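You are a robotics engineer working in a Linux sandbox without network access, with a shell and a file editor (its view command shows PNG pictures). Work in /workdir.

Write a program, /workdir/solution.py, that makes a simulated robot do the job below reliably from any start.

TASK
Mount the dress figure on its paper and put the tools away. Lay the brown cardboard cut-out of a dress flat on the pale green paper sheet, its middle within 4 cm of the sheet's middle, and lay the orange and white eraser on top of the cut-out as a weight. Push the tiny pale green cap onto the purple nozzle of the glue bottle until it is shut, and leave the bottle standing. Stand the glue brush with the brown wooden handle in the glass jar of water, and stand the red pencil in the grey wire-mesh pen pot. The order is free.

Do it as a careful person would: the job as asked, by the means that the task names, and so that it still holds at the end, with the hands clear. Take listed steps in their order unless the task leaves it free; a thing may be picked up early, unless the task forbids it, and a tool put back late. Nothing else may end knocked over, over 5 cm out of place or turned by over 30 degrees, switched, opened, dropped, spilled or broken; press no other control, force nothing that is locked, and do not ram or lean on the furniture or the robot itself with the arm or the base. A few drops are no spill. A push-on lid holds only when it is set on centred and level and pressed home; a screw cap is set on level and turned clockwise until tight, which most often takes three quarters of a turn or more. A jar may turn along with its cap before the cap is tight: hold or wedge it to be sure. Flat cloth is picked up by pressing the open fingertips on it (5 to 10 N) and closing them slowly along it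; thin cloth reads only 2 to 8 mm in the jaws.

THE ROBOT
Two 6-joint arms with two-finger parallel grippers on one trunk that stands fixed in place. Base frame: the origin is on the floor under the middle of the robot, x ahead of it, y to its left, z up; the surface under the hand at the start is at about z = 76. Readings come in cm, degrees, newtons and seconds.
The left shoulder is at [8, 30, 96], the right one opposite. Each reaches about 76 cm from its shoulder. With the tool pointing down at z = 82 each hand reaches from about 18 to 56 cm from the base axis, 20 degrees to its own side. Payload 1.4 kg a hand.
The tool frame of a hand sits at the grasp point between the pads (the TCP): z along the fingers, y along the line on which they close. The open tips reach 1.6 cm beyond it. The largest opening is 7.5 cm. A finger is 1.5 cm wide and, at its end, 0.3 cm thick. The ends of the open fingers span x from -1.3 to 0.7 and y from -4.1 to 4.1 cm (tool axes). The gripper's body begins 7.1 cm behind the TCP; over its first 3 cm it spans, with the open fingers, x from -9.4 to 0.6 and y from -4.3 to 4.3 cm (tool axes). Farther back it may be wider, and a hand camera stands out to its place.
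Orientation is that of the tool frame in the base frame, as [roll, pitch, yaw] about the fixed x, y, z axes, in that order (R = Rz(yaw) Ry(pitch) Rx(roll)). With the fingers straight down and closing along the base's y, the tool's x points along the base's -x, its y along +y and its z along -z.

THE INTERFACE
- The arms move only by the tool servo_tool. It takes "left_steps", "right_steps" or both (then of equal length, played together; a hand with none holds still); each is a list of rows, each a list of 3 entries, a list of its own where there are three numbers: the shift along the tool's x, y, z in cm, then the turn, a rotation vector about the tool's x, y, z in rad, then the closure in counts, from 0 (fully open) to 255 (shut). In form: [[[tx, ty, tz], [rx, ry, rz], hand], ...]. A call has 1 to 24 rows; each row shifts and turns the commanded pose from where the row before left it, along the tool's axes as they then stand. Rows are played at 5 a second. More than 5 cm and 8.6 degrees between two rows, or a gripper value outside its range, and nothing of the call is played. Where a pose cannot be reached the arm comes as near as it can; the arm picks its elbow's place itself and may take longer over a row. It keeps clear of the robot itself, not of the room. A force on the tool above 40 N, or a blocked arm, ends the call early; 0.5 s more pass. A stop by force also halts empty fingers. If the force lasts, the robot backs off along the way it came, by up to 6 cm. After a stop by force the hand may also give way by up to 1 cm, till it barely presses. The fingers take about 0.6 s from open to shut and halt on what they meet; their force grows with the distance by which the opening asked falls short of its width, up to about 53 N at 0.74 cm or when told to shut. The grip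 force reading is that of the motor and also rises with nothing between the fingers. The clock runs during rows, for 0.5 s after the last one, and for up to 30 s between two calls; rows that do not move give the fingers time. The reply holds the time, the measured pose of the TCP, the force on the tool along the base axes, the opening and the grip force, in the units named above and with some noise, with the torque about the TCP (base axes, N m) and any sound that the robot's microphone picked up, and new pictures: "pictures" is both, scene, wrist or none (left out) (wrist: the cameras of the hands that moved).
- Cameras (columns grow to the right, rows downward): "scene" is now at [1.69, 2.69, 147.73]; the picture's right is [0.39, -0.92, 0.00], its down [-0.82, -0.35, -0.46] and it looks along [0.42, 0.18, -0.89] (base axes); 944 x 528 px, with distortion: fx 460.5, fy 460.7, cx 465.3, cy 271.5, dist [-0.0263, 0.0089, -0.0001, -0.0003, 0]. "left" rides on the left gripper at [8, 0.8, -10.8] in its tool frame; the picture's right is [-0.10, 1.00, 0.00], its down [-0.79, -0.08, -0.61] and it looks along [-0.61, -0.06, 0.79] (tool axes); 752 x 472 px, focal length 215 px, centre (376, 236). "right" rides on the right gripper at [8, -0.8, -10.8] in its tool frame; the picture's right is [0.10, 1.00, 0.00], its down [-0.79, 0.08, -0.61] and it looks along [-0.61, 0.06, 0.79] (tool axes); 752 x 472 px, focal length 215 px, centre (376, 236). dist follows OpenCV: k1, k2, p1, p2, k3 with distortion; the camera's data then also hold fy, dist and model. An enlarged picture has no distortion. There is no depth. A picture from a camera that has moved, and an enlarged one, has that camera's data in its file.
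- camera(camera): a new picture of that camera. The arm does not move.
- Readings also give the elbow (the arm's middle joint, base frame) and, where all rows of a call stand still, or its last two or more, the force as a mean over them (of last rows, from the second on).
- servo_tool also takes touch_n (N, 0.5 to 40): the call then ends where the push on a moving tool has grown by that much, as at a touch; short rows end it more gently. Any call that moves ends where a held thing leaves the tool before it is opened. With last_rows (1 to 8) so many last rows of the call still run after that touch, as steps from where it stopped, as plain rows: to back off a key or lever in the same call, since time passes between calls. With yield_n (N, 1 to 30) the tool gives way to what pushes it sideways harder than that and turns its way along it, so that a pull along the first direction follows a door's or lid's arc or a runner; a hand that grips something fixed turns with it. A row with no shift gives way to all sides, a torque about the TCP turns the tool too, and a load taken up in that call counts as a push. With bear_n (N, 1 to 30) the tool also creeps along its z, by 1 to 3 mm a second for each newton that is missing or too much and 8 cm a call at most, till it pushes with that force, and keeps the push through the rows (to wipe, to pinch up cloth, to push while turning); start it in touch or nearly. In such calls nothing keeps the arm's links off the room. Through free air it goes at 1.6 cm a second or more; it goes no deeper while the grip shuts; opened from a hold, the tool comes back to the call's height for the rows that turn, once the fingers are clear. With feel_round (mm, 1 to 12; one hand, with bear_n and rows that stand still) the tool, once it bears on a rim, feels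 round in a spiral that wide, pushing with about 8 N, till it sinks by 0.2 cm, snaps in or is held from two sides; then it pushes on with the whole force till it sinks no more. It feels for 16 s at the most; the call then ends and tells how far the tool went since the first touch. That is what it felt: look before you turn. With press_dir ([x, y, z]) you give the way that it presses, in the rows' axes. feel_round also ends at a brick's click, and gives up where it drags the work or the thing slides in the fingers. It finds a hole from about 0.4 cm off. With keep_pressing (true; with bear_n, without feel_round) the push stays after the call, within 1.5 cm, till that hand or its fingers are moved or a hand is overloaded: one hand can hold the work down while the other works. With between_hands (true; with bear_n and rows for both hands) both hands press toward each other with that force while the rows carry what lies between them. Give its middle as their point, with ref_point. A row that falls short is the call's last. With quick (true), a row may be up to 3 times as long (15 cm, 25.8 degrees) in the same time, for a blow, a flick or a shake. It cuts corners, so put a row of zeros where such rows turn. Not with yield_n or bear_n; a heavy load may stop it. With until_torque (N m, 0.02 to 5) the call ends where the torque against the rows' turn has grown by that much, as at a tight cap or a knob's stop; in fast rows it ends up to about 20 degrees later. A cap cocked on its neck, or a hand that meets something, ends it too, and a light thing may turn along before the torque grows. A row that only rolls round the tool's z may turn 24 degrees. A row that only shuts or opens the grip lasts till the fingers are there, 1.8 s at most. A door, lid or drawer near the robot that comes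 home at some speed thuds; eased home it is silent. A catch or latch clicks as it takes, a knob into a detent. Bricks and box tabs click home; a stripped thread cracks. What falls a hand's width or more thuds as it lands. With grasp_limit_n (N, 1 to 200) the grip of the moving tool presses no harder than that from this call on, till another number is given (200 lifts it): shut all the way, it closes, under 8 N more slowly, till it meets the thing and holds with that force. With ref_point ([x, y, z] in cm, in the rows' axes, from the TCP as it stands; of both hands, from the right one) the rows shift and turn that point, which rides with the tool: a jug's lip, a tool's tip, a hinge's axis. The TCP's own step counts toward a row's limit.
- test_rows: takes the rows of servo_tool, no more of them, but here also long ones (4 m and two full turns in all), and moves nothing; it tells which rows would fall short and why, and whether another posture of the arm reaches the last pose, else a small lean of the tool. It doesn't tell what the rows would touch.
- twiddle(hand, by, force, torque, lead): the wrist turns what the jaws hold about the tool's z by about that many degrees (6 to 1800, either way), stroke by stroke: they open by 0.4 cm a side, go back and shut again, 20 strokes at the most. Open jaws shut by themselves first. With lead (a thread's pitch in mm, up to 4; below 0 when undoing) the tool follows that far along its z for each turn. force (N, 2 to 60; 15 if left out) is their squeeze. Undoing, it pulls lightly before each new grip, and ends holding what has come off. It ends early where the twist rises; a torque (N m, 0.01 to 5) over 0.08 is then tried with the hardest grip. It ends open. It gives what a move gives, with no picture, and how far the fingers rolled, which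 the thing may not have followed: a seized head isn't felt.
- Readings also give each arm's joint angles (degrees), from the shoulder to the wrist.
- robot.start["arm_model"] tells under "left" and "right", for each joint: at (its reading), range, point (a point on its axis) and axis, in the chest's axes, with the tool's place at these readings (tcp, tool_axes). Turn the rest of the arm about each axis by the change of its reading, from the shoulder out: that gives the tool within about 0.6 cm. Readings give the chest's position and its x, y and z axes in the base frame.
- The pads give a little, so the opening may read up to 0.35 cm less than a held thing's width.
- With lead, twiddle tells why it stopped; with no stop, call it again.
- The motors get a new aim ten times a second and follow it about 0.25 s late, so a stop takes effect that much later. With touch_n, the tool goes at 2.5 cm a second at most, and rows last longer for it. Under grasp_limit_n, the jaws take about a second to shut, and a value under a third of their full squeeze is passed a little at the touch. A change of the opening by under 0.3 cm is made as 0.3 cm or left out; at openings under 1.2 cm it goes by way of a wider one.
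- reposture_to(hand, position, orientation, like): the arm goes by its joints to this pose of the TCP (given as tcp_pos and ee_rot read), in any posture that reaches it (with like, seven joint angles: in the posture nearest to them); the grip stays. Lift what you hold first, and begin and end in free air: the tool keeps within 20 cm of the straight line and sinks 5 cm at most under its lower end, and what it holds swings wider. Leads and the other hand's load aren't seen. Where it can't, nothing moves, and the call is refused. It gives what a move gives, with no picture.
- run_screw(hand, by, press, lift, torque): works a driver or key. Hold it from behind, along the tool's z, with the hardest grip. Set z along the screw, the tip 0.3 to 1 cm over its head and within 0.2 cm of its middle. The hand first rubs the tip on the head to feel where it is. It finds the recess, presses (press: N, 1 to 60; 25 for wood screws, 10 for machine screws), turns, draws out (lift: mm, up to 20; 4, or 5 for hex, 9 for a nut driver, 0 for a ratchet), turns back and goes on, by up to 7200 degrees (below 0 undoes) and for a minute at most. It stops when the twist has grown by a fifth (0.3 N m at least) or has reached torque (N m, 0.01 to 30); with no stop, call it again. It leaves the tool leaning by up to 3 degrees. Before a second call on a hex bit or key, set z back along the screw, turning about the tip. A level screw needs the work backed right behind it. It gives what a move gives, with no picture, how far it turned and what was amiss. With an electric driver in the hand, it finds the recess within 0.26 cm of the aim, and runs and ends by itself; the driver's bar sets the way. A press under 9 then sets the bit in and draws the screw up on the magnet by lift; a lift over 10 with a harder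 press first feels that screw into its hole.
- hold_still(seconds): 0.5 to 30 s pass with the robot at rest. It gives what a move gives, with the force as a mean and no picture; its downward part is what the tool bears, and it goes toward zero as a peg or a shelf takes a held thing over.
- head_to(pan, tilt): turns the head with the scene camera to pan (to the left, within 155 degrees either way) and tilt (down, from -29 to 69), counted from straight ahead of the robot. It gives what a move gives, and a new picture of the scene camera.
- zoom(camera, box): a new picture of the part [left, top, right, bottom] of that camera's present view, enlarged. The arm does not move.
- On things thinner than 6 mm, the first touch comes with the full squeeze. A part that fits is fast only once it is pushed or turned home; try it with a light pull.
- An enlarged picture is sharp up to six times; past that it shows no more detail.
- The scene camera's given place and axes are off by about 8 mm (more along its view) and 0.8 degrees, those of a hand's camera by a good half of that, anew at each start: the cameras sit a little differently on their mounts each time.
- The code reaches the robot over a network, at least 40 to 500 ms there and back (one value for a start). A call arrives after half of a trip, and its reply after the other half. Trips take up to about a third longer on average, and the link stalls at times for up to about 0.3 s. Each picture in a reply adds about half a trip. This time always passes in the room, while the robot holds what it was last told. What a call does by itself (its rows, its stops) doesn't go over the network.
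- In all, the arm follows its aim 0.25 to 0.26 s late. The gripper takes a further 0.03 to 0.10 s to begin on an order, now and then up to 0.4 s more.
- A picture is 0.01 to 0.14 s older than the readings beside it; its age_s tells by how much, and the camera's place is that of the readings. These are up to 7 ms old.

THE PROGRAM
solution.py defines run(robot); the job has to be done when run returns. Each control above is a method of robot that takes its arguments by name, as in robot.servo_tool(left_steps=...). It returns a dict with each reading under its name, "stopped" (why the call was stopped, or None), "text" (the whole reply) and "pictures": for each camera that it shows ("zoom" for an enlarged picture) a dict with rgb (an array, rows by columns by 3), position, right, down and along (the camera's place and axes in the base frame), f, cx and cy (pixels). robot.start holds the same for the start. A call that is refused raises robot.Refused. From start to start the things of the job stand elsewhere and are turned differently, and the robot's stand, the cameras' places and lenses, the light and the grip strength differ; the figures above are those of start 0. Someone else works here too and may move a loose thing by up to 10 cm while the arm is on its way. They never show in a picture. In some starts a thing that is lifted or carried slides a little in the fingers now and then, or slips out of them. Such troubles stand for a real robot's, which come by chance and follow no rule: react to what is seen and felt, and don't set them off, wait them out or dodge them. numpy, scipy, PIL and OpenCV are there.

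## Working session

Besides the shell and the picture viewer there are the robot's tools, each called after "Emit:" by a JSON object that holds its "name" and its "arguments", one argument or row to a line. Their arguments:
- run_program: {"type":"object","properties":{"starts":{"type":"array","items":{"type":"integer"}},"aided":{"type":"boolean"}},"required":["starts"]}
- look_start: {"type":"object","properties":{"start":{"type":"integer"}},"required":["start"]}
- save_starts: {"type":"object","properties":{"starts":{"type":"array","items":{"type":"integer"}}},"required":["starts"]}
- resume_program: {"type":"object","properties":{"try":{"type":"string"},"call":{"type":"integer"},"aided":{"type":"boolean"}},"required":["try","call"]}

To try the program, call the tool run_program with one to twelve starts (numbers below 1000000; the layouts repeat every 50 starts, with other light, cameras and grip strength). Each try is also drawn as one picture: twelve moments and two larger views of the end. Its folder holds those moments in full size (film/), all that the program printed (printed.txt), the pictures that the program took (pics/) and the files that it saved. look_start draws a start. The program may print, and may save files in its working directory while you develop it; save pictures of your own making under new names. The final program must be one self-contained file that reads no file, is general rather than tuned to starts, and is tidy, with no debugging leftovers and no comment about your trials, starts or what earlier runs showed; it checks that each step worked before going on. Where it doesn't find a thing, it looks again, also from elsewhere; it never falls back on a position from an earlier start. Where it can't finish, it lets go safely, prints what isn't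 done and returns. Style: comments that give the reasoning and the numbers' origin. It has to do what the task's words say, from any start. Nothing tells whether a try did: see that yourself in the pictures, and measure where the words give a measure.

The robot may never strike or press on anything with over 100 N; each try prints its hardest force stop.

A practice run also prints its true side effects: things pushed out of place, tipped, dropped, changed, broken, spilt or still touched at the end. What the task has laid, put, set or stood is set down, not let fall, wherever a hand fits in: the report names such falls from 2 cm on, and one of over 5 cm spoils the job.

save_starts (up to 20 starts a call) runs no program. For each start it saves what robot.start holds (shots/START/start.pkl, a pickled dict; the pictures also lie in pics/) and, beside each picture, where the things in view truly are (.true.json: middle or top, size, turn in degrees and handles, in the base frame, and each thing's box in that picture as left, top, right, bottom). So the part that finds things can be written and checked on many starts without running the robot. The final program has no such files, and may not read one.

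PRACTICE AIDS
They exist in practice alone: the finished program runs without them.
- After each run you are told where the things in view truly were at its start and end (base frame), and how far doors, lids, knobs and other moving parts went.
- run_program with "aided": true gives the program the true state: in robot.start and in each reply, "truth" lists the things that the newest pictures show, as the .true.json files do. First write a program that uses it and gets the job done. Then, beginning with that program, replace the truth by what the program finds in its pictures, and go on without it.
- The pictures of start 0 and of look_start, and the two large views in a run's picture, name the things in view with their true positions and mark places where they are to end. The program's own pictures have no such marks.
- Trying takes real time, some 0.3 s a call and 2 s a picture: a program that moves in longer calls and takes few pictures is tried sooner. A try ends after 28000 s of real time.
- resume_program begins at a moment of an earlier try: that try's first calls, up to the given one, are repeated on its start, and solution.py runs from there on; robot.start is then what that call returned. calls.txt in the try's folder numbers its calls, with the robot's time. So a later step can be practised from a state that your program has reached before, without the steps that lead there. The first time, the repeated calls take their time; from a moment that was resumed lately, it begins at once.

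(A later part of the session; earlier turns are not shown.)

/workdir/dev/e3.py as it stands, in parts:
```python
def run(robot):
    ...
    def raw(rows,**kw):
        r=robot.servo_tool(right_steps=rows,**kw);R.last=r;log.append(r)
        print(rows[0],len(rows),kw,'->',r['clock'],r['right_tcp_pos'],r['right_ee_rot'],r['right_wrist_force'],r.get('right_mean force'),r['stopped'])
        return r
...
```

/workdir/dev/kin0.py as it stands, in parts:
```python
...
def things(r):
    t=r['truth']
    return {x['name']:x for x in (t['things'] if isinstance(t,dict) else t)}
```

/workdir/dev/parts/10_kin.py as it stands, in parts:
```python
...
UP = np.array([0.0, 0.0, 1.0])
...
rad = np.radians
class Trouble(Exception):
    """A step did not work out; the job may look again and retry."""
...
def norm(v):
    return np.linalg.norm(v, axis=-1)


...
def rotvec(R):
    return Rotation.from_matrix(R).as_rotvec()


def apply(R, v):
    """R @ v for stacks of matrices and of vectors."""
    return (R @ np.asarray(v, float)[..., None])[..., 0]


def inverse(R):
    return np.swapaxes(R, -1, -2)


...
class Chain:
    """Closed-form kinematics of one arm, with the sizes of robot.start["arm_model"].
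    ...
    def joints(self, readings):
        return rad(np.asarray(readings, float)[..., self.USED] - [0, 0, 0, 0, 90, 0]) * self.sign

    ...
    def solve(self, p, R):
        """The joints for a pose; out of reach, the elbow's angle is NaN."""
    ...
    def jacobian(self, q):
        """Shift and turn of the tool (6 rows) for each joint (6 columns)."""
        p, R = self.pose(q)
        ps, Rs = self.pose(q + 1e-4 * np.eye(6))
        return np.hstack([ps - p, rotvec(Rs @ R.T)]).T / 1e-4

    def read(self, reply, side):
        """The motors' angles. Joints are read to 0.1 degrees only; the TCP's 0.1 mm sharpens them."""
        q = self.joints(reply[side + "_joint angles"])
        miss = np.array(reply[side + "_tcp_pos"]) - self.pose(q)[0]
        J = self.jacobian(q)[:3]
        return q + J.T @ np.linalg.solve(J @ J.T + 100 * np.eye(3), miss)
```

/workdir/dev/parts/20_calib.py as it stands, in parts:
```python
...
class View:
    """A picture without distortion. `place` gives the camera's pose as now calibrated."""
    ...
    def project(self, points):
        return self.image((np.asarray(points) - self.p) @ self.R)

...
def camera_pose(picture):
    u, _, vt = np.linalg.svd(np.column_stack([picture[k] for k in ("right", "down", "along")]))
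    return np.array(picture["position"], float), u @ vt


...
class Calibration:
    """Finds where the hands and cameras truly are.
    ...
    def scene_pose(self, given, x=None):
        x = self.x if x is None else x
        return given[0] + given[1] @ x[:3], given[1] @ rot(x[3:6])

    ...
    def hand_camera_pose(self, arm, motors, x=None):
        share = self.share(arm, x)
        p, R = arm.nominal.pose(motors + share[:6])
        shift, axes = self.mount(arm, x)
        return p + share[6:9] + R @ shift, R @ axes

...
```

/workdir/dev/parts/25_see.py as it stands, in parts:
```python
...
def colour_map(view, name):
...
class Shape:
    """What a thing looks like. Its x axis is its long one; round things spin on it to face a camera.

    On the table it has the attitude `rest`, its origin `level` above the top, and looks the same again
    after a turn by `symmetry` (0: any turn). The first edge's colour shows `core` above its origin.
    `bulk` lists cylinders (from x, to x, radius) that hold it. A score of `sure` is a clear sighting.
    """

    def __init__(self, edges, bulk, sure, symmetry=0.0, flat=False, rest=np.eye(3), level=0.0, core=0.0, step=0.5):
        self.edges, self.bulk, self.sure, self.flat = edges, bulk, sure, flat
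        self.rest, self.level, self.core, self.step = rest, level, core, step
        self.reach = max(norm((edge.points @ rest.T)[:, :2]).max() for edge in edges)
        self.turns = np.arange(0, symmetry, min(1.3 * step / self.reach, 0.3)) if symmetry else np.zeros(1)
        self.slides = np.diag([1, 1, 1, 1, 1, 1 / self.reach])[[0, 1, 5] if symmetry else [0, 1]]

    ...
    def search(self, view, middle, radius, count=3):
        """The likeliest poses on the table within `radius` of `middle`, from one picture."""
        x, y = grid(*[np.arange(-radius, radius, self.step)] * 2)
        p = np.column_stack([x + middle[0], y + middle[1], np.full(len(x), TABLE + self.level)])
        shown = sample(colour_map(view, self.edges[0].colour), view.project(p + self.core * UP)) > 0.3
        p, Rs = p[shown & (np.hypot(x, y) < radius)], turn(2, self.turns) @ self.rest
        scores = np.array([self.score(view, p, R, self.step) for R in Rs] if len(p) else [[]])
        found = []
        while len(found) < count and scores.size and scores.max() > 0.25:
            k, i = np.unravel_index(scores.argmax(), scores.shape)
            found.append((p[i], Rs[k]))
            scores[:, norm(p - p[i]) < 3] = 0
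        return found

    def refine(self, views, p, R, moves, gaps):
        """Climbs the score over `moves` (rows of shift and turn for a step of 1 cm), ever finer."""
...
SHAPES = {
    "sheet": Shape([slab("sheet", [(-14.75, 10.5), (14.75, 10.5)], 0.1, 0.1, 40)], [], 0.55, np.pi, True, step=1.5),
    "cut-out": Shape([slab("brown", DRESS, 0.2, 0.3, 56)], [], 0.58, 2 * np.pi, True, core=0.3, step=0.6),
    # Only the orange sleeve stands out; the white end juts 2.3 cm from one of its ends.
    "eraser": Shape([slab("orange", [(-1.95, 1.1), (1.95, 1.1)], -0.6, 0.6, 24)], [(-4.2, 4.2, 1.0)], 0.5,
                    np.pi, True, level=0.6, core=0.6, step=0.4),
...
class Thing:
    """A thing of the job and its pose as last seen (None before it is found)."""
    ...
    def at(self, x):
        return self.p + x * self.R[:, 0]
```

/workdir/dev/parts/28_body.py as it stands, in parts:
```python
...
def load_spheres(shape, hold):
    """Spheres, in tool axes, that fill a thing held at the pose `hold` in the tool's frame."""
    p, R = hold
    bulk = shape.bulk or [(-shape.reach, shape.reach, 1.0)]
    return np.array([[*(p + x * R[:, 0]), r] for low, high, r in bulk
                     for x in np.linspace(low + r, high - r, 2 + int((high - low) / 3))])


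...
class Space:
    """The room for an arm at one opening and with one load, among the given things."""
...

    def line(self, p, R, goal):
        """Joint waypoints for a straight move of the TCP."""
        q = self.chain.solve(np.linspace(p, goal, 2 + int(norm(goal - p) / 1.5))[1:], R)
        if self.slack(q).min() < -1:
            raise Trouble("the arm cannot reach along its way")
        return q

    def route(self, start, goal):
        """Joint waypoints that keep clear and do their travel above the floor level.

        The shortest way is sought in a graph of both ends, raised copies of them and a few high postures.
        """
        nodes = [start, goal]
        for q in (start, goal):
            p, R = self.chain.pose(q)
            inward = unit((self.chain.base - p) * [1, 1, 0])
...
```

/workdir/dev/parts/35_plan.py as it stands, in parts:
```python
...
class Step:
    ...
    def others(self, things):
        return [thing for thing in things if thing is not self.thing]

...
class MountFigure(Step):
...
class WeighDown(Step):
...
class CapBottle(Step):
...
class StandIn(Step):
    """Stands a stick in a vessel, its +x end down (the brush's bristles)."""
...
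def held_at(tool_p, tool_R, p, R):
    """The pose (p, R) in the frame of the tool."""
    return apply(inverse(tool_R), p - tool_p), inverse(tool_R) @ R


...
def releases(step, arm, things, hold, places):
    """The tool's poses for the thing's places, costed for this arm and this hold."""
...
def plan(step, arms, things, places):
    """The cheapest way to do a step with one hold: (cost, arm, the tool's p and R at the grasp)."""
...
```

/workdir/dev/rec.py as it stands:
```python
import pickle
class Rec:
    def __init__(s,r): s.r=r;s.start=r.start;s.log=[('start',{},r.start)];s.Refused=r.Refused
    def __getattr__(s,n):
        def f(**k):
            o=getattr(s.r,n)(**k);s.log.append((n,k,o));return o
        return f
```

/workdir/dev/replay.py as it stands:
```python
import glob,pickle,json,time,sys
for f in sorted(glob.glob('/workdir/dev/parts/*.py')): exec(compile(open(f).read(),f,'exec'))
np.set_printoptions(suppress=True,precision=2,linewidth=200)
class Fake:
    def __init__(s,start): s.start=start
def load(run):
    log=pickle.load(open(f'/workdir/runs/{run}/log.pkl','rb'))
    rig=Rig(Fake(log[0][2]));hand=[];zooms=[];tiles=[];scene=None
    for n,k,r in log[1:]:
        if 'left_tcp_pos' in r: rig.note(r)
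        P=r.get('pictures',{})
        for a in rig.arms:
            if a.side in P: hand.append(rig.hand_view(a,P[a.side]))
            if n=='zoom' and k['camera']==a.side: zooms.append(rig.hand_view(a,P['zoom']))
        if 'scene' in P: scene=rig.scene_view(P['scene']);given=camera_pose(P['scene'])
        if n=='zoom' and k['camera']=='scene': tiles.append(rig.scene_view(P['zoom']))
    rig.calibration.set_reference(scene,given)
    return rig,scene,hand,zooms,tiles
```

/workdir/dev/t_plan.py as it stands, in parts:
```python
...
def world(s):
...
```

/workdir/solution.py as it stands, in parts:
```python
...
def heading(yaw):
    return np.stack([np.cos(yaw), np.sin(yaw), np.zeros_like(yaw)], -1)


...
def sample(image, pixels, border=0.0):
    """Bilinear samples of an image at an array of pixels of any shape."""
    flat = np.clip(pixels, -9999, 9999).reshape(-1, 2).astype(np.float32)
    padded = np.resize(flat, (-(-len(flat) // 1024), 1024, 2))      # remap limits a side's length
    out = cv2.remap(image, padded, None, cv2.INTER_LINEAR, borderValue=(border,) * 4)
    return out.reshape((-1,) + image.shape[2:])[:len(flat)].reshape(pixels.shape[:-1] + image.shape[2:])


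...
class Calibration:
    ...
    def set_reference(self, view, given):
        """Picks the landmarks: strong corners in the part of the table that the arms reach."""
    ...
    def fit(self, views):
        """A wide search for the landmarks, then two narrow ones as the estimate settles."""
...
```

```bash
cd /workdir; cat > dev/parts/30_motion.py <<'E'


# ---------------------------------------------------------------- moving the arms

class Arm:
    """One arm. `motors` are its readings; `q` and `pose` are corrected by the calibration.

    Each joint acts as a spring toward its command, against dry friction. So a command is put
    ahead by the joint's play in the direction of travel, and further ahead to make a force.
    """

    PLAY = rad([0.2, 0.65, 0.4, 0.3, 0.35, 0.3])            # measured by reversing each joint
    STIFFNESS = np.array([8e3, 8e3, 8e3, 1e3, 1e3, 1e3])    # N cm per radian, measured by pressing on the table
    FULL = 7.5                                              # the largest opening

    def __init__(self, rig, side):
        start = rig.robot.start
        self.rig, self.side = rig, side
        self.nominal = Chain(start, side)                           # as the robot reckons
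        self.chain, self.offset = Chain(start, side), np.zeros(6)   # as calibrated
        self.motors = self.command = self.nominal.read(start, side)
        p, R = self.nominal.pose(self.motors)
        eye, axes = camera_pose(start["pictures"][side])
        self.mount = R.T @ (eye - p), R.T @ axes
        self.closure = 0

    @property
    def q(self):
        return self.motors + self.offset

    @property
    def pose(self):
        return self.chain.pose(self.q)

    @property
    def width(self):
        return self.rig.reply[self.side + "_width"]

    def commands(self, path, pace):
        """One command for each row along the joint waypoints, eased in and out.

        At pace 1 a row is 4 cm or 7 degrees (the limits are 5 cm and 8.6 degrees).
        """
        path = np.vstack([self.motors, np.reshape(path, (-1, 6)) - self.offset])
        dense = np.vstack([path[:1]] + [np.linspace(a, b, 13)[1:] for a, b in zip(path, path[1:])])
        p, R = self.chain.pose(dense)
        turns = np.maximum(norm(rotvec(inverse(R[:-1]) @ R[1:])), np.abs(np.diff(dense, axis=0)).max(1))
        length = np.r_[0, np.cumsum(np.maximum(norm(np.diff(p, axis=0)) / 4, turns / rad(7)) / pace + 1e-9)]
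        shares = np.ones(int(np.ceil(length[-1] + 1.5)) if length[-1] > 1 else 1)
        if len(shares) > 2:
            shares[[0, -1]] = 0.45, 0.3
        marks = np.r_[0, np.cumsum(shares)] / shares.sum() * length[-1]
        aims = np.column_stack([np.interp(marks, length, joint) for joint in dense.T])
        commands, lead = [], self.command - self.motors
        for before, aim in zip(aims, aims[1:]):
            pull = np.clip(np.abs(aim - before) / rad(0.05), 0, 1)
            lead = lead + pull * (self.PLAY * np.sign(aim - before) - lead)
            commands.append(aim + lead)
        return commands

    def rows(self, commands):
        """The rows that lead through the commands; a step too long for one row is split."""
        chain = [self.command]
        for command in commands:
            (a, b), (A, B) = self.chain.pose(np.array([chain[-1], command]))
            count = 1 + int(max(norm(b - a) / 4.8, norm(rotvec(A.T @ B)) / rad(8.3)))
            chain += list(np.linspace(chain[-1], command, count + 1)[1:])
        p, R = self.chain.pose(np.array(chain))
        shifts, turns = apply(inverse(R[:-1]), np.diff(p, axis=0)), rotvec(inverse(R[:-1]) @ R[1:])
        return [[shift.tolist(), turned.tolist(), self.closure] for shift, turned in zip(shifts, turns)]

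    def travel(self, space, q, pace=1.0):
        self.rig.send({self: self.commands(space.route(self.q, q), pace)}, rest=1)

    def slide(self, goal, R=None, pace=0.4):
        """Moves the TCP in a straight line, at the attitude R or else the present one."""
        p, now = self.pose
        path = self.chain.solve(np.linspace(p, goal, 2 + int(norm(goal - p) / 1.5))[1:], now if R is None else R)
        if not np.isfinite(path).all():
            raise Trouble("the arm cannot reach along its way")
        self.rig.send({self: self.commands(path, pace)})

    def settle(self, goal, within=0.1):
        """Trims what friction leaves of the TCP's error, with the elbow and the light wrist joints."""
        for _ in range(4):
            miss = goal - self.pose[0]
            if norm(miss * [1, 1, 0.6]) < within:
                break
            J = self.chain.jacobian(self.q)[:3] * [0, 0, np.abs(miss[2]) > within, 1, 1, 0]
            self.rig.send({self: self.commands(self.q + J.T @ np.linalg.solve(J @ J.T + 9 * np.eye(3), miss), 0.3)})

    def touch_down(self, goal, R, beyond):
        """Lowers to `goal` and on by up to `beyond` till something bears the hand; tells if it did.

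        The arm gives 1 cm for 4.5 N, so lagging its aim by 0.35 cm is a light touch.
        """
        for depth in np.arange(0.4, beyond + 0.2, 0.4):
            self.slide(goal - depth * UP, R, 0.12)
            if self.pose[0][2] > goal[2] - depth + 0.35:
                return True
        return False

    def push(self, q, force):
        """Presses straight down with `force` from the posture q, then lets up. Returns the TCP under load."""
        lead = self.chain.jacobian(q)[:3].T @ (-force * UP) / self.STIFFNESS
        rest = q - self.offset
        try:
            self.rig.send({self: list(np.linspace(self.command, rest + lead, 9)[1:])}, rest=2)
            return self.pose[0]
        finally:
            self.rig.send({self: list(np.linspace(self.command, self.motors, 5)[1:])})

    def open(self, width, rows=1):
        """Sets the opening, over several rows where the fingers are to part gently."""
        for step in np.linspace(self.width, width, rows + 1)[1:]:
            self.closure = int(255 * np.clip(1 - step / self.FULL, 0, 1))
            self.rig.send({self: [self.command]})

    def shut(self, squeeze):
        self.closure = 255
        self.rig.send({self: [self.command]}, rest=3, grasp_limit_n=squeeze)


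class Rig:
    """The robot with its calibration: plays commands and takes pictures."""

    def __init__(self, robot):
        self.robot, self.reply = robot, robot.start
        self.arms = [Arm(self, "left"), Arm(self, "right")]
        self.calibration = Calibration(self.arms)

    def note(self, reply):
        self.reply = reply
        for arm in self.arms:
            arm.motors = arm.nominal.read(reply, arm.side)

    def send(self, commands, rest=0, **options):
        """Plays each arm's commands, all arms together, then `rest` still rows."""
        rows = {arm: arm.rows(own) for arm, own in commands.items()}
        count = max(map(len, rows.values())) + rest
        for arm, own in rows.items():
            own += [[[0, 0, 0], [0, 0, 0], arm.closure]] * (count - len(own))
        for part in np.array_split(np.arange(count), -(-count // 24)):
            self.note(self.robot.servo_tool(**{arm.side + "_steps": own[part[0]:part[-1] + 1]
                                               for arm, own in rows.items()}, **options))
            cut = self.reply["stopped"] or ("out of reach" in self.reply["text"] and "a pose was out of reach")
            if cut:
                for arm in commands:    # the robot has put its command back to where the arm is
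                    arm.command = arm.motors
                raise Trouble(cut)
        for arm, own in commands.items():
            arm.command = own[-1]

    def view(self, picture, arm=None):
        if arm:
            return View(picture, lambda view: self.calibration.hand_camera_pose(arm, view.motors + view.sag), arm)
        given = camera_pose(picture)
        return View(picture, lambda view: self.calibration.scene_pose(given))

    def look(self, arm=None):
        """A picture from an arm's hand, or else from the head."""
        camera = arm.side if arm else "scene"
        return self.view(self.robot.camera(camera=camera)["pictures"][camera], arm)

    def zoom(self, view, point, radius):
        """An enlargement that shows `radius` round a point; the camera must not have moved since `view`."""
        half = np.clip(view.f[0] * radius / norm(point - view.p), view.size[1] / 12, view.size[1] / 2)
        half = half * view.size / view.size[1]
        middle = np.clip(view.project(point), half, view.size - half)
        reply = self.robot.zoom(camera=view.arm.side if view.arm else "scene",
                                box=np.rint(np.r_[middle - half, middle + half]).astype(int).tolist())
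        return self.view(reply["pictures"]["zoom"], view.arm)
E
sed -i 's/rig.hand_view(a,P\[a.side\])/rig.view(P[a.side],a)/; s/rig.hand_view(a,P\[.zoom.\])/rig.view(P["zoom"],a)/; s/rig.scene_view(/rig.view(/g' dev/replay.py
python3 - <<'E'
import pickle
log=pickle.load(open('/workdir/runs/009_start79/log.pkl','rb'))
for n,k,r in log[:4]+log[-6:-3]: print(n,{a:(b if a not in('left_steps','right_steps') else len(b)) for a,b in k.items()},r.get('stopped'),repr(r['text'][:200]),[ (c,p['rgb'].shape,p['f'],p['cx'],p['cy'],p.get('age_s')) for c,p in r['pictures'].items()])
print(log[3][2].keys())
E
grep -rh "out of reach" runs/*/printed.txt | head -3; cat dev/t_see.py | head -40
```

```text
start {} None 'clock: 0.0\nleft_tcp_pos: [39.83, 30.3, 88.68]\nleft_ee_rot: [179.5, 0.4, -180.0]\nleft_wrist_force: [-0.3, 0.2, -0.2]\nleft_ft_torque: [0.0, 0.0, 0.0]\nleft_width: 7.5\nleft_gripper_force: 0.1\nleft_joint a' [('scene', (528, 944, 3), 367.7, 465.3, 271.5, 0.112), ('right', (472, 752, 3), 214.6, 376.0, 236.0, 0.113), ('left', (472, 752, 3), 214.6, 376.0, 236.0, 0.105)]
servo_tool {'right_steps': 5, 'left_steps': 5} None 'clock: 1.6\nleft_tcp_pos: [40.4, 29.97, 96.6]\nleft_ee_rot: [-179.9, 1.9, 179.9]\nleft_wrist_force: [0.2, 0.7, -1.3]\nleft_ft_torque: [0.07, 0.0, -0.02]\nleft_width: 7.5\nleft_gripper_force: 0.0\nleft_joint ' []
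servo_tool {'right_steps': 9, 'left_steps': 9, 'pictures': 'wrist'} None 'clock: 4.0\nleft_tcp_pos: [36.11, 19.71, 99.94]\nleft_ee_rot: [150.3, 30.3, 171.7]\nleft_wrist_force: [3.0, -2.3, 1.7]\nleft_ft_torque: [-0.02, 0.06, -0.03]\nleft_width: 7.5\nleft_gripper_force: 0.0\nleft_jo' [('right', (472, 752, 3), 214.6, 376.0, 236.0, 0.137), ('left', (472, 752, 3), 214.6, 376.0, 236.0, 0.129)]
servo_tool {'right_steps': 18, 'left_steps': 18, 'pictures': 'wrist'} None 'clock: 8.4\nleft_tcp_pos: [30.85, 23.79, 99.02]\nleft_ee_rot: [-169.6, -37.0, -113.4]\nleft_wrist_force: [-1.3, -1.2, -0.5]\nleft_ft_torque: [0.04, -0.03, -0.01]\nleft_width: 7.5\nleft_gripper_force: 0.2\nle' [('right', (472, 752, 3), 214.6, 376.0, 236.0, 0.134), ('left', (472, 752, 3), 214.6, 376.0, 236.0, 0.126)]
servo_tool {'right_steps': 23, 'left_steps': 23} None 'clock: 28.1\nleft_tcp_pos: [13.94, 59.83, 99.4]\nleft_ee_rot: [179.5, -0.4, -105.2]\nleft_wrist_force: [2.7, 5.3, 2.4]\nleft_ft_torque: [0.0, 0.05, -0.06]\nleft_width: 7.5\nleft_gripper_force: 0.0\nleft_join' []
head_to {'pan': 0, 'tilt': 58} None 'clock: 29.8\nleft_tcp_pos: [13.94, 59.83, 99.4]\nleft_ee_rot: [179.5, -0.4, -105.1]\nleft_wrist_force: [0.9, 4.2, 2.1]\nleft_ft_torque: [-0.03, 0.05, -0.04]\nleft_width: 7.5\nleft_gripper_force: 0.0\nleft_jo' [('scene', (528, 944, 3), 367.7, 465.3, 271.5, 0.115)]
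zoom {'camera': 'scene', 'box': [157, 100, 472, 276]} None '2.93 times; it has an f, cx and cy of its own' [('zoom', (523, 944, 3), 1075.9, 920.3, 509.5, 0.137)]
dict_keys(['stopped', 'text', 'clock', 'left_tcp_pos', 'left_ee_rot', 'left_wrist_force', 'left_ft_torque', 'left_width', 'left_gripper_force', 'left_joint angles', 'left_elbow', 'right_tcp_pos', 'right_ee_rot', 'right_wrist_force', 'right_ft_torque', 'right_width', 'right_gripper_force', 'right_joint angles', 'right_elbow', "left joints allow a turn about the tool's z of", "right joints allow a turn about the tool's z of", 'chest position', 'chest axes', 'head pan, tilt', 'pictures'])
exec(open('/workdir/dev/replay.py').read())
sys.path.insert(0,'/workdir/dev');from mont import mont;from lay import truth
NAME={'sheet':'green paper sheet','cut-out':'cardboard dress cut-out','eraser':'eraser','pencil':'pencil','brush':'glue brush','cap':'glue bottle cap','bottle':'glue bottle','jar':'brush water jar','pot':'pen pot'}
def tpos(T,n):
    t=T[NAME[n]];c=np.array(t['centre'][:2]);y=rad(t.get('yaw',0));h=np.array([np.cos(y),np.sin(y)])
    if n=='sheet': return np.mean(t['corners'],0)[:2]
    return c+h*{'eraser':-1.15,'pencil':0.4}.get(n,0)
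if __name__=='__main__':
  for s in (53,59,62,69,79,87,95,99):
    rig,scene,hand,zooms,tiles=load(f'009_start{s}');rig.calibration.fit(hand);T=truth(s%50)[0];V=[scene]+hand;o=[]
    for n,sh in SHAPES.items():
        t=time.time();C=[c for v in V[:int(sys.argv[1])] for c in sh.search(v,(5,85,-60,55))];t=time.time()-t
        if not C: o.append(n+' none');continue
        S=sh.joint_score(V,np.array([c[0] for c in C]),np.array([c[1] for c in C]),sh.step);p,R=C[S.argmax()]
        other=max([x for x,c in zip(S,C) if norm(c[0]-p)>3]+[0])
        sc=np.array([sh.score(v,p[None],R[None],sh.step)[0] for v in V]);best=[V[i] for i in np.argsort(-sc)[:4]]
        p,R=sh.refine(best,p,R,sh.slides(),[sh.step,sh.step/2]);e=p[:2]-tpos(T,n)
        o.append(f"{n[:3]} {S.max():.2f}/{other:.2f} s{sc[0]:.2f} ({e[0]:+.1f},{e[1]:+.1f}) {t:.1f}s")
    print(s,' | '.join(o))
```

```bash
cd /workdir; python3 - <<'E'
f='dev/parts/25_see.py';s=open(f).read()
s=s.replace('''    after a turn by `symmetry` (0: any turn). The first edge's colour shows `core` above its origin.
''','''    after a turn by `symmetry` (0: any turn). The first edge's colour shows `core` above its origin,
    or `ring` to one side of that where something may lie on it.
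''')
s=s.replace('''    def __init__(self, edges, bulk, sure, symmetry=0.0, flat=False, rest=np.eye(3), level=0.0, core=0.0, step=0.5):
        self.edges, self.bulk, self.sure, self.flat = edges, bulk, sure, flat
        self.rest, self.level, self.core, self.step = rest, level, core, step
''','''    def __init__(self, edges, bulk, sure, symmetry=0.0, flat=False, rest=np.eye(3), level=0.0,
                 core=0.0, ring=0.0, step=0.5):
        self.edges, self.bulk, self.sure, self.flat = edges, bulk, sure, flat
        self.rest, self.level, self.step = rest, level, step
        self.cores = core * UP + np.unique(ring * heading(rad(np.arange(0, 360, 45))), axis=0)
''')
s=s.replace('''        shown = sample(colour_map(view, self.edges[0].colour), view.project(p + self.core * UP)) > 0.3
''','''        shown = sample(colour_map(view, self.edges[0].colour), view.project(p[:, None] + self.cores)).max(1) > 0.3
''')
s=s.replace("[], 0.55, np.pi, True, step=1.5)","[], 0.25, np.pi, True,\n                   ring=10.0, step=1.5)")
s=s.replace("[], 0.58, 2 * np.pi, True, core=0.3, step=0.6)","[], 0.55, 2 * np.pi, True, core=0.3, step=0.6)")
open(f,'w').write(s)

f='dev/parts/28_body.py';s=open(f).read()
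a=s.index("    def line(");b=s.index("    def route(")
s=s[:a]+s[b:]
open(f,'w').write(s)
E
cat > dev/parts/40_scout.py <<'E'


# ---------------------------------------------------------------- keeping track of the things

def best_fit(shape, views, guesses):
    """Fits each guess (p, R, moves) to the three views that show it best: (score, p, R) of the winner."""
    fits = [(0.0, None, None)]
    for p, R, moves in guesses:
        clear = sorted(views, key=lambda view: -shape.score(view, p, R, shape.step)[0])[:3]
        p, R = shape.refine(clear, p, R, moves, [shape.step])
        fits.append((np.mean([shape.score(view, p, R, shape.step) for view in clear]), p, R, clear, moves))
    score, p, R, *rest = max(fits, key=lambda fit: fit[0])
    return (score, *shape.refine(rest[0], p, R, rest[1], [shape.step / 2, shape.step / 4])) if rest else fits[0]


class Scout:
    """Looks for the things, and looks again before and after they are handled."""

    # Postures of the right arm, in degrees; the left one mirrors them. Those of the survey
    # show the table from many sides and turn each joint widely, which the calibration needs.
    RAISED, PARKED = rad([0, 24, 78, 76, 0, 0]), rad([-75, 18, 81, 81, 0, 0])
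    SURVEY = rad([[35, 5, 100, 62, 40, 30], [-15, 8, 108, 80, -35, 50], [32, -5, 112, 64, 20, -85],
                  [5, 25, 85, 25, -30, -40], [-5, 50, 30, 80, 5, -70]])
    AREA = np.array([40.0, 0.0]), 62.0      # a circle round all that the arms reach
    MOVED = 13.0                            # a loose thing may be moved by 10 cm

    def __init__(self, rig):
        self.rig, self.things = rig, {name: Thing(name) for name in SHAPES}

    def posture(self, arm, q):
        return q * ([-1, 1, 1, 1, -1, -1] if arm.side == "left" else 1) + arm.offset

    def park(self, arm):
        """Swings an empty arm out to its side, clear of the other arm and the head's view."""
        q = self.posture(arm, self.PARKED)
        if np.abs(arm.q - q).max() > rad(5):
            arm.travel(Space(arm, self.things.values(), arm.width), q)

    def survey(self):
        """Calibrates arms and cameras against each other, and finds all things."""
        rig, views = self.rig, []
        for q in (self.RAISED, *self.SURVEY, self.PARKED):
            shown = {} if q is self.RAISED or q is self.PARKED else {"pictures": "wrist"}
            rig.send({arm: arm.commands(self.posture(arm, q), 1.0) for arm in rig.arms}, rest=1, **shown)
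            views += [rig.view(rig.reply["pictures"][arm.side], arm) for arm in rig.arms if shown]
        picture = rig.robot.head_to(pan=0, tilt=58)["pictures"]["scene"]
        scene = rig.view(picture)
        rig.calibration.set_reference(scene, camera_pose(picture))
        rig.calibration.fit(views)
        for thing in self.things.values():
            for sources in ([scene], views):
                if self.spot(thing, [scene] + views, self.sightings(thing, sources, *self.AREA)):
                    break

    def sightings(self, thing, views, middle, radius):
        return [(p, R, thing.shape.slides) for view in views for p, R in thing.shape.search(view, middle, radius)]

    def spot(self, thing, views, guesses, share=1.0):
        """Takes over the best guess if it scores `share` of a clear sighting."""
        score, p, R = best_fit(thing.shape, views, guesses)
        print('   spot', thing.name, len(views), len(guesses), round(float(score), 2), p)
        if score < share * thing.shape.sure:
            return False
        thing.p, thing.R = p, R
        return True

    def confirm(self, thing, view):
        """Measures a thing anew in a view in which the hand may hide part of it; tells if it is seen."""
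        guesses = [(thing.p, thing.R, thing.shape.slides)]
        return (self.spot(thing, [view], guesses, 0.9)
                or self.spot(thing, [view], guesses + self.sightings(thing, [view], thing.p, self.MOVED), 0.7))
E
cat > dev/parts/50_job.py <<'E'


# ---------------------------------------------------------------- the job

class Job:
    HOVER = 5.0                         # the hand looks from this far above a grasp

    def __init__(self, robot):
        self.rig = Rig(robot)
        self.scout = Scout(self.rig)
        named = self.scout.things
        self.things = list(named.values())
        self.steps = [MountFigure(named["cut-out"], named["sheet"]), WeighDown(named["eraser"], named["cut-out"]),
                      CapBottle(named["cap"], named["bottle"]), StandIn(named["pencil"], named["pot"]),
                      StandIn(named["brush"], named["jar"])]

    def pick(self, step):
        thing, scout = step.thing, self.scout
        for _ in range(4):
            cost, arm, p, R = plan(step, self.rig.arms, self.things, step.places())
            if arm is None:
                raise Trouble("no grasp")
            for other in self.rig.arms:
                if other is not arm:
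                    scout.park(other)
            hold = held_at(p, R, thing.p, thing.R)
            arm.open(step.opening)
            arm.travel(Space(arm, self.things, step.opening), arm.chain.solve(p + self.HOVER * UP, R))
            view = self.rig.look(arm)
            if not scout.confirm(thing, view):
                raise Trouble(f"the {thing.name} is not where it was")
            planned, turned = p, thing.R @ hold[1].T @ R.T
            R = turned @ R
            p = thing.p - R @ hold[0]
            if norm(p - planned) < 1.5 and norm(rotvec(turned)) < rad(8):
                break
        mark('hover', step, arm, p, R)
        arm.slide(p + 1.5 * UP, R)
        arm.settle(p + 1.5 * UP)
        if step.touches:
            arm.touch_down(p, R, 1.6)
        else:
            arm.slide(p, R, 0.15)
            arm.settle(p)
        mark('down', step, arm, p, R)
        arm.shut(step.squeeze)
        mark('shut', step, arm, p, R)
        if not step.widths[0] < arm.width < step.widths[1]:
            raise Trouble(f"the jaws did not close on the {thing.name}")
        hold = held_at(*arm.pose, thing.p, thing.R)
        hold[0][1] = 0
        arm.slide(p + self.HOVER * UP, R)
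        self.rig.look(arm)
        mark('lifted', step, arm, p, R, hold)
        return arm, hold

    def put(self, step, arm, hold):
        places = step.places()
        tools = releases(step, arm, self.things, hold, places)
        k = tools.cost.argmin()
        if not np.isfinite(tools.cost[k]):
            raise Trouble("no place")
        p, R = tools.p[k], tools.R[k]
        space = Space(arm, step.others(self.things), arm.width, load_spheres(step.thing.shape, hold))
        arm.travel(space, arm.chain.solve(p + step.rise * UP, R), 0.7)
        arm.settle(p + step.rise * UP, 0.2)
        view = self.rig.look(arm)
        before = step.target.p
        self.rig.look()
        if step.thing.name == 'cap':
            view = self.rig.zoom(view, step.target.at(12), 4)
        if step.target.name != 'sheet' and self.scout.confirm(step.target, view):
            p = p + step.target.p - before
        mark('over', step, arm, p, R, hold)
        if step.thing.name == 'cap':
            arm.settle(p + 2.6 * UP)
            mark('aligned', step, arm, p, R, hold)
            self.rig.zoom(self.rig.look(arm), step.target.at(12), 3)
            arm.slide(p - 0.2 * UP, R, 0.08)
            mark('on', step, arm, p, R, hold)
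            self.rig.zoom(self.rig.look(arm), step.target.at(12), 3)
            print(arm.push(arm.chain.solve(p, R), 20))
            mark('pushed', step, arm, p, R, hold)
            self.rig.zoom(self.rig.look(arm), step.target.at(12), 3)
        else:
            arm.slide(p + 0.8 * UP, R, 0.3)
            print('touched', arm.touch_down(p, R, 1.6))
            mark('placed', step, arm, p, R, hold)
        arm.open(step.opening, 2)
        if isinstance(step, StandIn):
            arm.slide(arm.pose[0] - 4 * R[:, 2] + 1 * UP, R)
        else:
            arm.slide(arm.pose[0] + 5 * UP, R)
        step.thing.p, step.thing.R = p + R @ hold[0], R @ hold[1]
        self.rig.look(arm)
        mark('left', step, arm, p, R, hold)

    def do(self):
        self.scout.survey()
        for step in self.steps:
            try:
                self.put(step, *self.pick(step))
            except Trouble as trouble:
                print('TROUBLE', step.text, trouble)
                for arm in self.rig.arms:
                    if arm.closure == 255:
                        arm.open(5)
        for arm in self.rig.arms:
            self.scout.park(arm)
E
cat > dev/tail.py <<'E'

import time
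NAME={'sheet':'green paper sheet','cut-out':'cardboard dress cut-out','eraser':'eraser','pencil':'pencil','brush':'glue brush','cap':'glue bottle cap','bottle':'glue bottle','jar':'brush water jar','pot':'pen pot'}
def mark(tag,step,arm,p,R,hold=None):
    rob=arm.rig.robot;r=arm.rig.reply
    tr=next((x['truth'] for n,k,x in rob.log[::-1] if 'truth' in x),[])
    if isinstance(tr,dict): tr=tr.get('things',[])
    t={x['name']:x['centre'] for x in tr}
    pp,RR=arm.pose
    print(f"{len(rob.log)-1} {tag} {step.thing.name} {arm.side[0]} miss{pp-p} tilt{np.degrees(np.arccos(-RR[2,2])):.0f} w{arm.width} F{r[arm.side+'_wrist_force']} true{t.get(NAME[step.thing.name])} tgt{t.get(NAME[step.target.name])} bel{pp+RR@hold[0] if hold else step.thing.p} {step.target.p}")
def run(robot):
    np.set_printoptions(suppress=True,precision=2,linewidth=200)
    robot=Rec(robot)
    try: Job(robot).do()
    finally: pickle.dump(robot.log,open('log.pkl','wb'))
E
cat > dev/build.sh <<'E'
#!/bin/bash
cd /workdir; cat dev/parts/*.py dev/rec.py dev/tail.py > solution.py; python3 -c "import ast;ast.parse(open('solution.py').read())"
E
chmod +x dev/build.sh; dev/build.sh
cat > dev/t_see.py <<'E'
exec(open('/workdir/dev/t_plan.py').read().split("if __name__")[0])
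for s in (53,59,62,69,79,87,95,99):
    rig,scene,views,zooms,tiles=load(f'009_start{s}');rig.calibration.fit(views);W=world(s%50);sc=Scout(rig);o=[];t=time.time()
    for n,thing in sc.things.items():
        for k,src in enumerate(([scene],views)):
            score,p,R=best_fit(thing.shape,[scene]+views,sc.sightings(thing,src,*sc.AREA))
            if score>=thing.shape.sure: break
        o.append(f"{n[:3]}{'*'*k} {score:.2f} {(p-W[n].p)[:2].round(1) if p is not None else None}")
    print(s,' | '.join(o),f'{time.time()-t:.0f}s')
E
python3 dev/t_see.py
```

```text
53 she 0.80 [-1.2 -0.7] | cut 0.94 [-1.2 -0.7] | era 0.61 [-1.3 -0.8] | pen 0.99 [-0.8 -0.6] | bru* 0.71 [-0.9 -0.1] | cap 0.86 [-1.  -0.4] | bot 0.67 [-1.2 -0.8] | jar 0.59 [-1.1 -0.7] | pot 0.53 [-1.  -0.7] 4s
59 she 0.78 [ 0.  -0.6] | cut 0.98 [-0.1 -0.3] | era 0.73 [-0.3 -0.5] | pen 1.00 [ 0.1 -0. ] | bru 0.85 [-0. -0.] | cap 0.91 [-0.1 -0.3] | bot 0.70 [ 0.3 -0.5] | jar 0.64 [-0.3 -0.3] | pot 0.64 [-0.  -0.4] 2s
62 she 0.97 [ 0.2 -0. ] | cut 0.94 [-0.   0.3] | era 0.63 [-0.5  0.4] | pen 0.99 [0.2 0.3] | bru 0.90 [0.1 0.2] | cap 0.90 [0.1 0.3] | bot 0.70 [ 0.2 -0.2] | jar 0.62 [-0.5 -0.1] | pot 0.73 [-0.1 -0. ] 2s
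69 she 0.93 [-0.1 -0.7] | cut 0.94 [-0.2 -0.8] | era* 0.80 [-0.2 -0.5] | pen 1.00 [ 0.2 -0.6] | bru 0.89 [ 0.4 -0.6] | cap* 0.88 [ 0.2 -0.7] | bot 0.70 [ 0.5 -0.7] | jar 0.65 [-0.3 -0.6] | pot 0.68 [-0.1 -0.9] 3s
79 she 0.37 [86.4 42.3] | cut 0.72 [-0.7  0.1] | era 0.69 [-0.8 -0.5] | pen 0.98 [-0.9  0.6] | bru 0.99 [-0.5  0.6] | cap 0.88 [-0.9  0.4] | bot 0.65 [-0.4  0.5] | jar 0.71 [-0.8  0.4] | pot 0.58 [-0.8  0.3] 4s
87 she 0.96 [-0.3 -0.3] | cut 0.97 [-0.2 -0. ] | era 0.66 [0.8 0.1] | pen 0.99 [-0.2 -0.2] | bru 0.99 [-0.2 -0. ] | cap 0.91 [-0.2 -0.1] | bot 0.66 [-0.2 -0.1] | jar 0.59 [-0.5 -0.1] | pot 0.67 [-0.4 -0.2] 2s
95 she 0.77 [-0.5 -0.2] | cut 0.94 [-0.5  0.1] | era 0.64 [ 0.6 -0.2] | pen 0.88 [-0.5  0.1] | bru 0.99 [-0.7  0.1] | cap 0.89 [-0.7  0.1] | bot 0.72 [-0.2  0.1] | jar* 0.55 [-0.7 -0.2] | pot 0.66 [-0.8  0.1] 2s
99 she 0.97 [-0.1  0.1] | cut 0.96 [-0.1  0.2] | era 0.71 [-0.1  0.1] | pen 1.00 [-0.1  0.5] | bru 0.89 [-0.4  0.8] | cap 0.91 [-0.2  0.5] | bot 0.76 [0.2 0.2] | jar 0.59 [-0.3  0.4] | pot 0.70 [-0.2  0.4] 2s
```

Emit:
{"name": "run_program", "arguments": {
  "starts": [2],
  "aided": true
}}

```text
start 2: the program ran to its end; ended at 245 s after 126 calls; force stops 0; side effects: none; picture: runs/013_start2/film.png
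truly, at the start (base frame, cm): cardboard dress cut-out middle [40.2, -10.6, 76.2], turned -4.0 degrees; green paper sheet middle [24.0, -7.0, 76.2], its own corners [[13.1, 7.6, 76.1], [13.9, -22.0, 77.0], [34.9, -21.3, 77.4], [34.1, 8.1, 76.1]], 100% lying open; eraser middle [55.2, -9.2, 76.6], turned -154.0 degrees; glue bottle middle [34.3, 11.5, 82.4], turned 172.0 degrees; glue brush middle [43.3, 35.3, 76.6], turned -57.0 degrees; brush water jar middle [55.0, 2.0, 80.4], turned -17.0 degrees; pencil middle [41.0, 20.0, 76.4], turned 30.0 degrees; pen pot middle [60.5, 14.3, 80.9], turned -143.0 degrees; masking tape roll middle [55.0, 40.0, 76.9], turned -90.0 degrees; glue bottle cap middle [28.0, 15.0, 77.1], turned -90.0 degrees; rolled paper rose middle [47.0, -48.5, 76.6], turned -90.0 degrees; rolled paper rose middle [53.5, -47.5, 76.6], turned -90.0 degrees; rolled paper rose middle [51.5, -52.5, 76.6], turned -90.0 degrees; photo frame middle [67.6, 31.6, 76.5], turned -90.0 degrees; wooden star middle [59.6, -52.6, 76.2], turned -50.0 degrees; ruler middle [71.5, -30.0, 76.1], turned -91.0 degrees
truly, at the end (base frame, cm): cardboard dress cut-out middle [23.9, -7.6, 76.2], turned -41.0 degrees; green paper sheet middle [23.9, -6.8, 76.1], its own corners [[12.9, 7.6, 76.1], [13.9, -21.9, 77.0], [34.9, -21.1, 77.4], [33.9, 8.4, 76.1]], 100% lying open; eraser middle [22.9, -9.0, 77.0], turned -101.0 degrees; glue bottle middle [34.3, 11.5, 82.4], turned 172.0 degrees; glue brush middle [55.1, -0.5, 85.5], turned 99.0 degrees; brush water jar middle [55.0, 2.0, 80.4], turned -17.0 degrees; pencil middle [60.6, 12.7, 83.6], turned -77.0 degrees; pen pot middle [60.5, 14.3, 80.9], turned -143.0 degrees; cardboard base middle [24.9, 64.8, 76.5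], turned 0.0 degrees; lake photo middle [46.5, 66.5, 76.1], its own corners [[41.3, 69.1, 76.0], [42.1, 62.7, 76.0], [51.7, 63.9, 76.0], [50.9, 70.3, 76.0]], 100% lying open; rolled paper rose middle [47.0, -48.5, 76.6], turned -90.0 degrees; poppies photo middle [47.5, 76.0, 76.2], its own corners [[43.2, 79.9, 76.0], [42.2, 73.6, 76.0], [51.8, 72.1, 76.0], [52.8, 78.4, 76.0]], 100% lying open; rolled paper rose middle [51.5, -52.5, 76.6], turned -90.0 degrees
truly, parts that move: glue gun switch slides from 0 (shut) to 7 (open) mm: 0 at the start, 0 to 0 on the way, 0 at the end; glue gun stand turns from 0 (shut) to 95 (open) degrees: 0.2 at the start, 0.2 to 0.2 on the way, 0.2 at the end; glue gun trigger slides from 0 (shut) to 11 (open) mm: -0 at the start, -0 to -0 on the way, -0 at the end; glue stick in the gun slides from 0 (shut) to 52 (open) mm: 0 at the start, 0 to 0 on the way, 0 at the end; printer print key slides from 0 (shut) to 2 (open) mm: -0 at the start, -0 to -0 on the way, -0 at the end; printer power key slides from 0 (shut) to 2 (open) mm: -0 at the start, -0 to -0 on the way, -0 at the end; printer lid turns from 0 (shut) to 105 (open) degrees: -0 at the start, -0 to -0 on the way, -0 at the end
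 88.0] tgt[34.3, 11.5, 82.4] bel[33.94 11.45 91.63] [33.92 11.37 76.  ]
   spot pencil 1 1 0.78 [41.44 20.31 76.4 ]
87 hover pencil l miss[-0.13 -0.11  5.08] tilt10 w3.18 F[-0.4, -0.6, 2.0] true[41.0, 20.0, 76.4] tgt[60.5, 14.3, 80.9] bel[41.44 20.31 76.4 ] [60.1 14.1 76. ]
90 down pencil l miss[-0.15 -0.02 -0.12] tilt10 w3.18 F[-2.6, 0.6, 5.3] true[41.0, 20.0, 76.4] tgt[60.5, 14.3, 80.9] bel[41.44 20.31 76.4 ] [60.1 14.1 76. ]
91 shut pencil l miss[-0.03 -0.01 -0.12] tilt10 w0.6 F[0.1, 0.6, 5.4] true[41.0, 20.1, 76.4] tgt[60.5, 14.3, 80.9] bel[41.44 20.31 76.4 ] [60.1 14.1 76. ]
93 lifted pencil l miss[-0.03  0.09  4.89] tilt10 w0.6 F[0.2, 0.3, -2.5] true[40.9, 20.1, 81.3] tgt[60.5, 14.3, 80.9] bel[41.43 20.41 81.41] [60.1 14.1 76. ]
   spot pot 1 1 0.0 None
   spot pot 1 1 0.0 None
97 over pencil l miss[-0.03  0.15 11.42] tilt82 w0.57 F[-0.3, -0.9, 1.4] true[60.6, 13.2, 96.0] tgt[60.5, 14.3, 80.9] bel[60.51 13.05 96.79] [60.1 14.1 76. ]
touched True
99 placed pencil l miss[0.05 0.2  0.09] tilt82 w0.54 F[-4.0, -0.4, 2.9] true[60.8, 13.3, 84.7] tgt[60.5, 14.3, 80.9] bel[60.63 13.1  85.46] [60.1 14.1 76. ]
103 left pencil l miss[-1.28  3.96  1.5 ] tilt82 w3.15 F[4.4, -0.9, -1.3] true[60.6, 12.7, 83.6] tgt[60.5, 14.3, 80.9] bel[59.25 16.86 86.87] [60.1 14.1 76. ]
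   spot brush 1 1 0.69 [43.16 35.22 76.6 ]
107 hover brush l miss[0.06 0.16 5.04] tilt10 w3.15 F[0.0, -0.8, 2.5] true[43.3, 35.3, 76.6] tgt[55.0, 2.0, 80.4] bel[43.16 35.22 76.6 ] [54.47  1.27 76.  ]
110 down brush l miss[ 0.03 -0.01 -0.09] tilt10 w3.15 F[1.1, 1.4, 7.0] true[43.3, 35.3, 76.6] tgt[55.0, 2.0, 80.4] bel[43.16 35.22 76.6 ] [54.47  1.27 76.  ]
111 shut brush l miss[ 0.03 -0.09 -0.14] tilt11 w0.6 F[-0.7, 0.5, 5.8] true[43.4, 35.3, 76.6] tgt[55.0, 2.0, 80.4] bel[43.16 35.22 76.6 ] [54.47  1.27 76.  ]
113 lifted brush l miss[-0.14  0.09  4.92] tilt10 w0.6 F[0.5, -0.8, -3.1] true[43.2, 35.4, 81.5] tgt[55.0, 2.0, 80.4] bel[42.97 35.41 81.62] [54.47  1.27 76.  ]
   spot jar 1 1 0.0 None
   spot jar 1 1 0.0 None
118 over brush l miss[ 0.03  0.04 10.09] tilt61 w0.6 F[5.7, -1.3, 2.1] true[55.4, -0.3, 95.3] tgt[55.0, 2.0, 80.4] bel[55.04 -0.14 95.84] [54.47  1.27 76.  ]
touched True
120 placed brush l miss[ 0.05 -0.14  0.11] tilt62 w0.6 F[1.7, -0.1, 3.7] true[55.5, -0.5, 85.5] tgt[55.0, 2.0, 80.4] bel[55.07 -0.37 85.86] [54.47  1.27 76.  ]
124 left brush l miss[-1.12  3.36  2.22] tilt61 w3.21 F[2.3, -1.7, -1.3] true[55.1, -0.5, 85.5] tgt[55.0, 2.0, 80.4] bel[53.89  3.16 87.97] [54.47  1.27 76.  ]
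```

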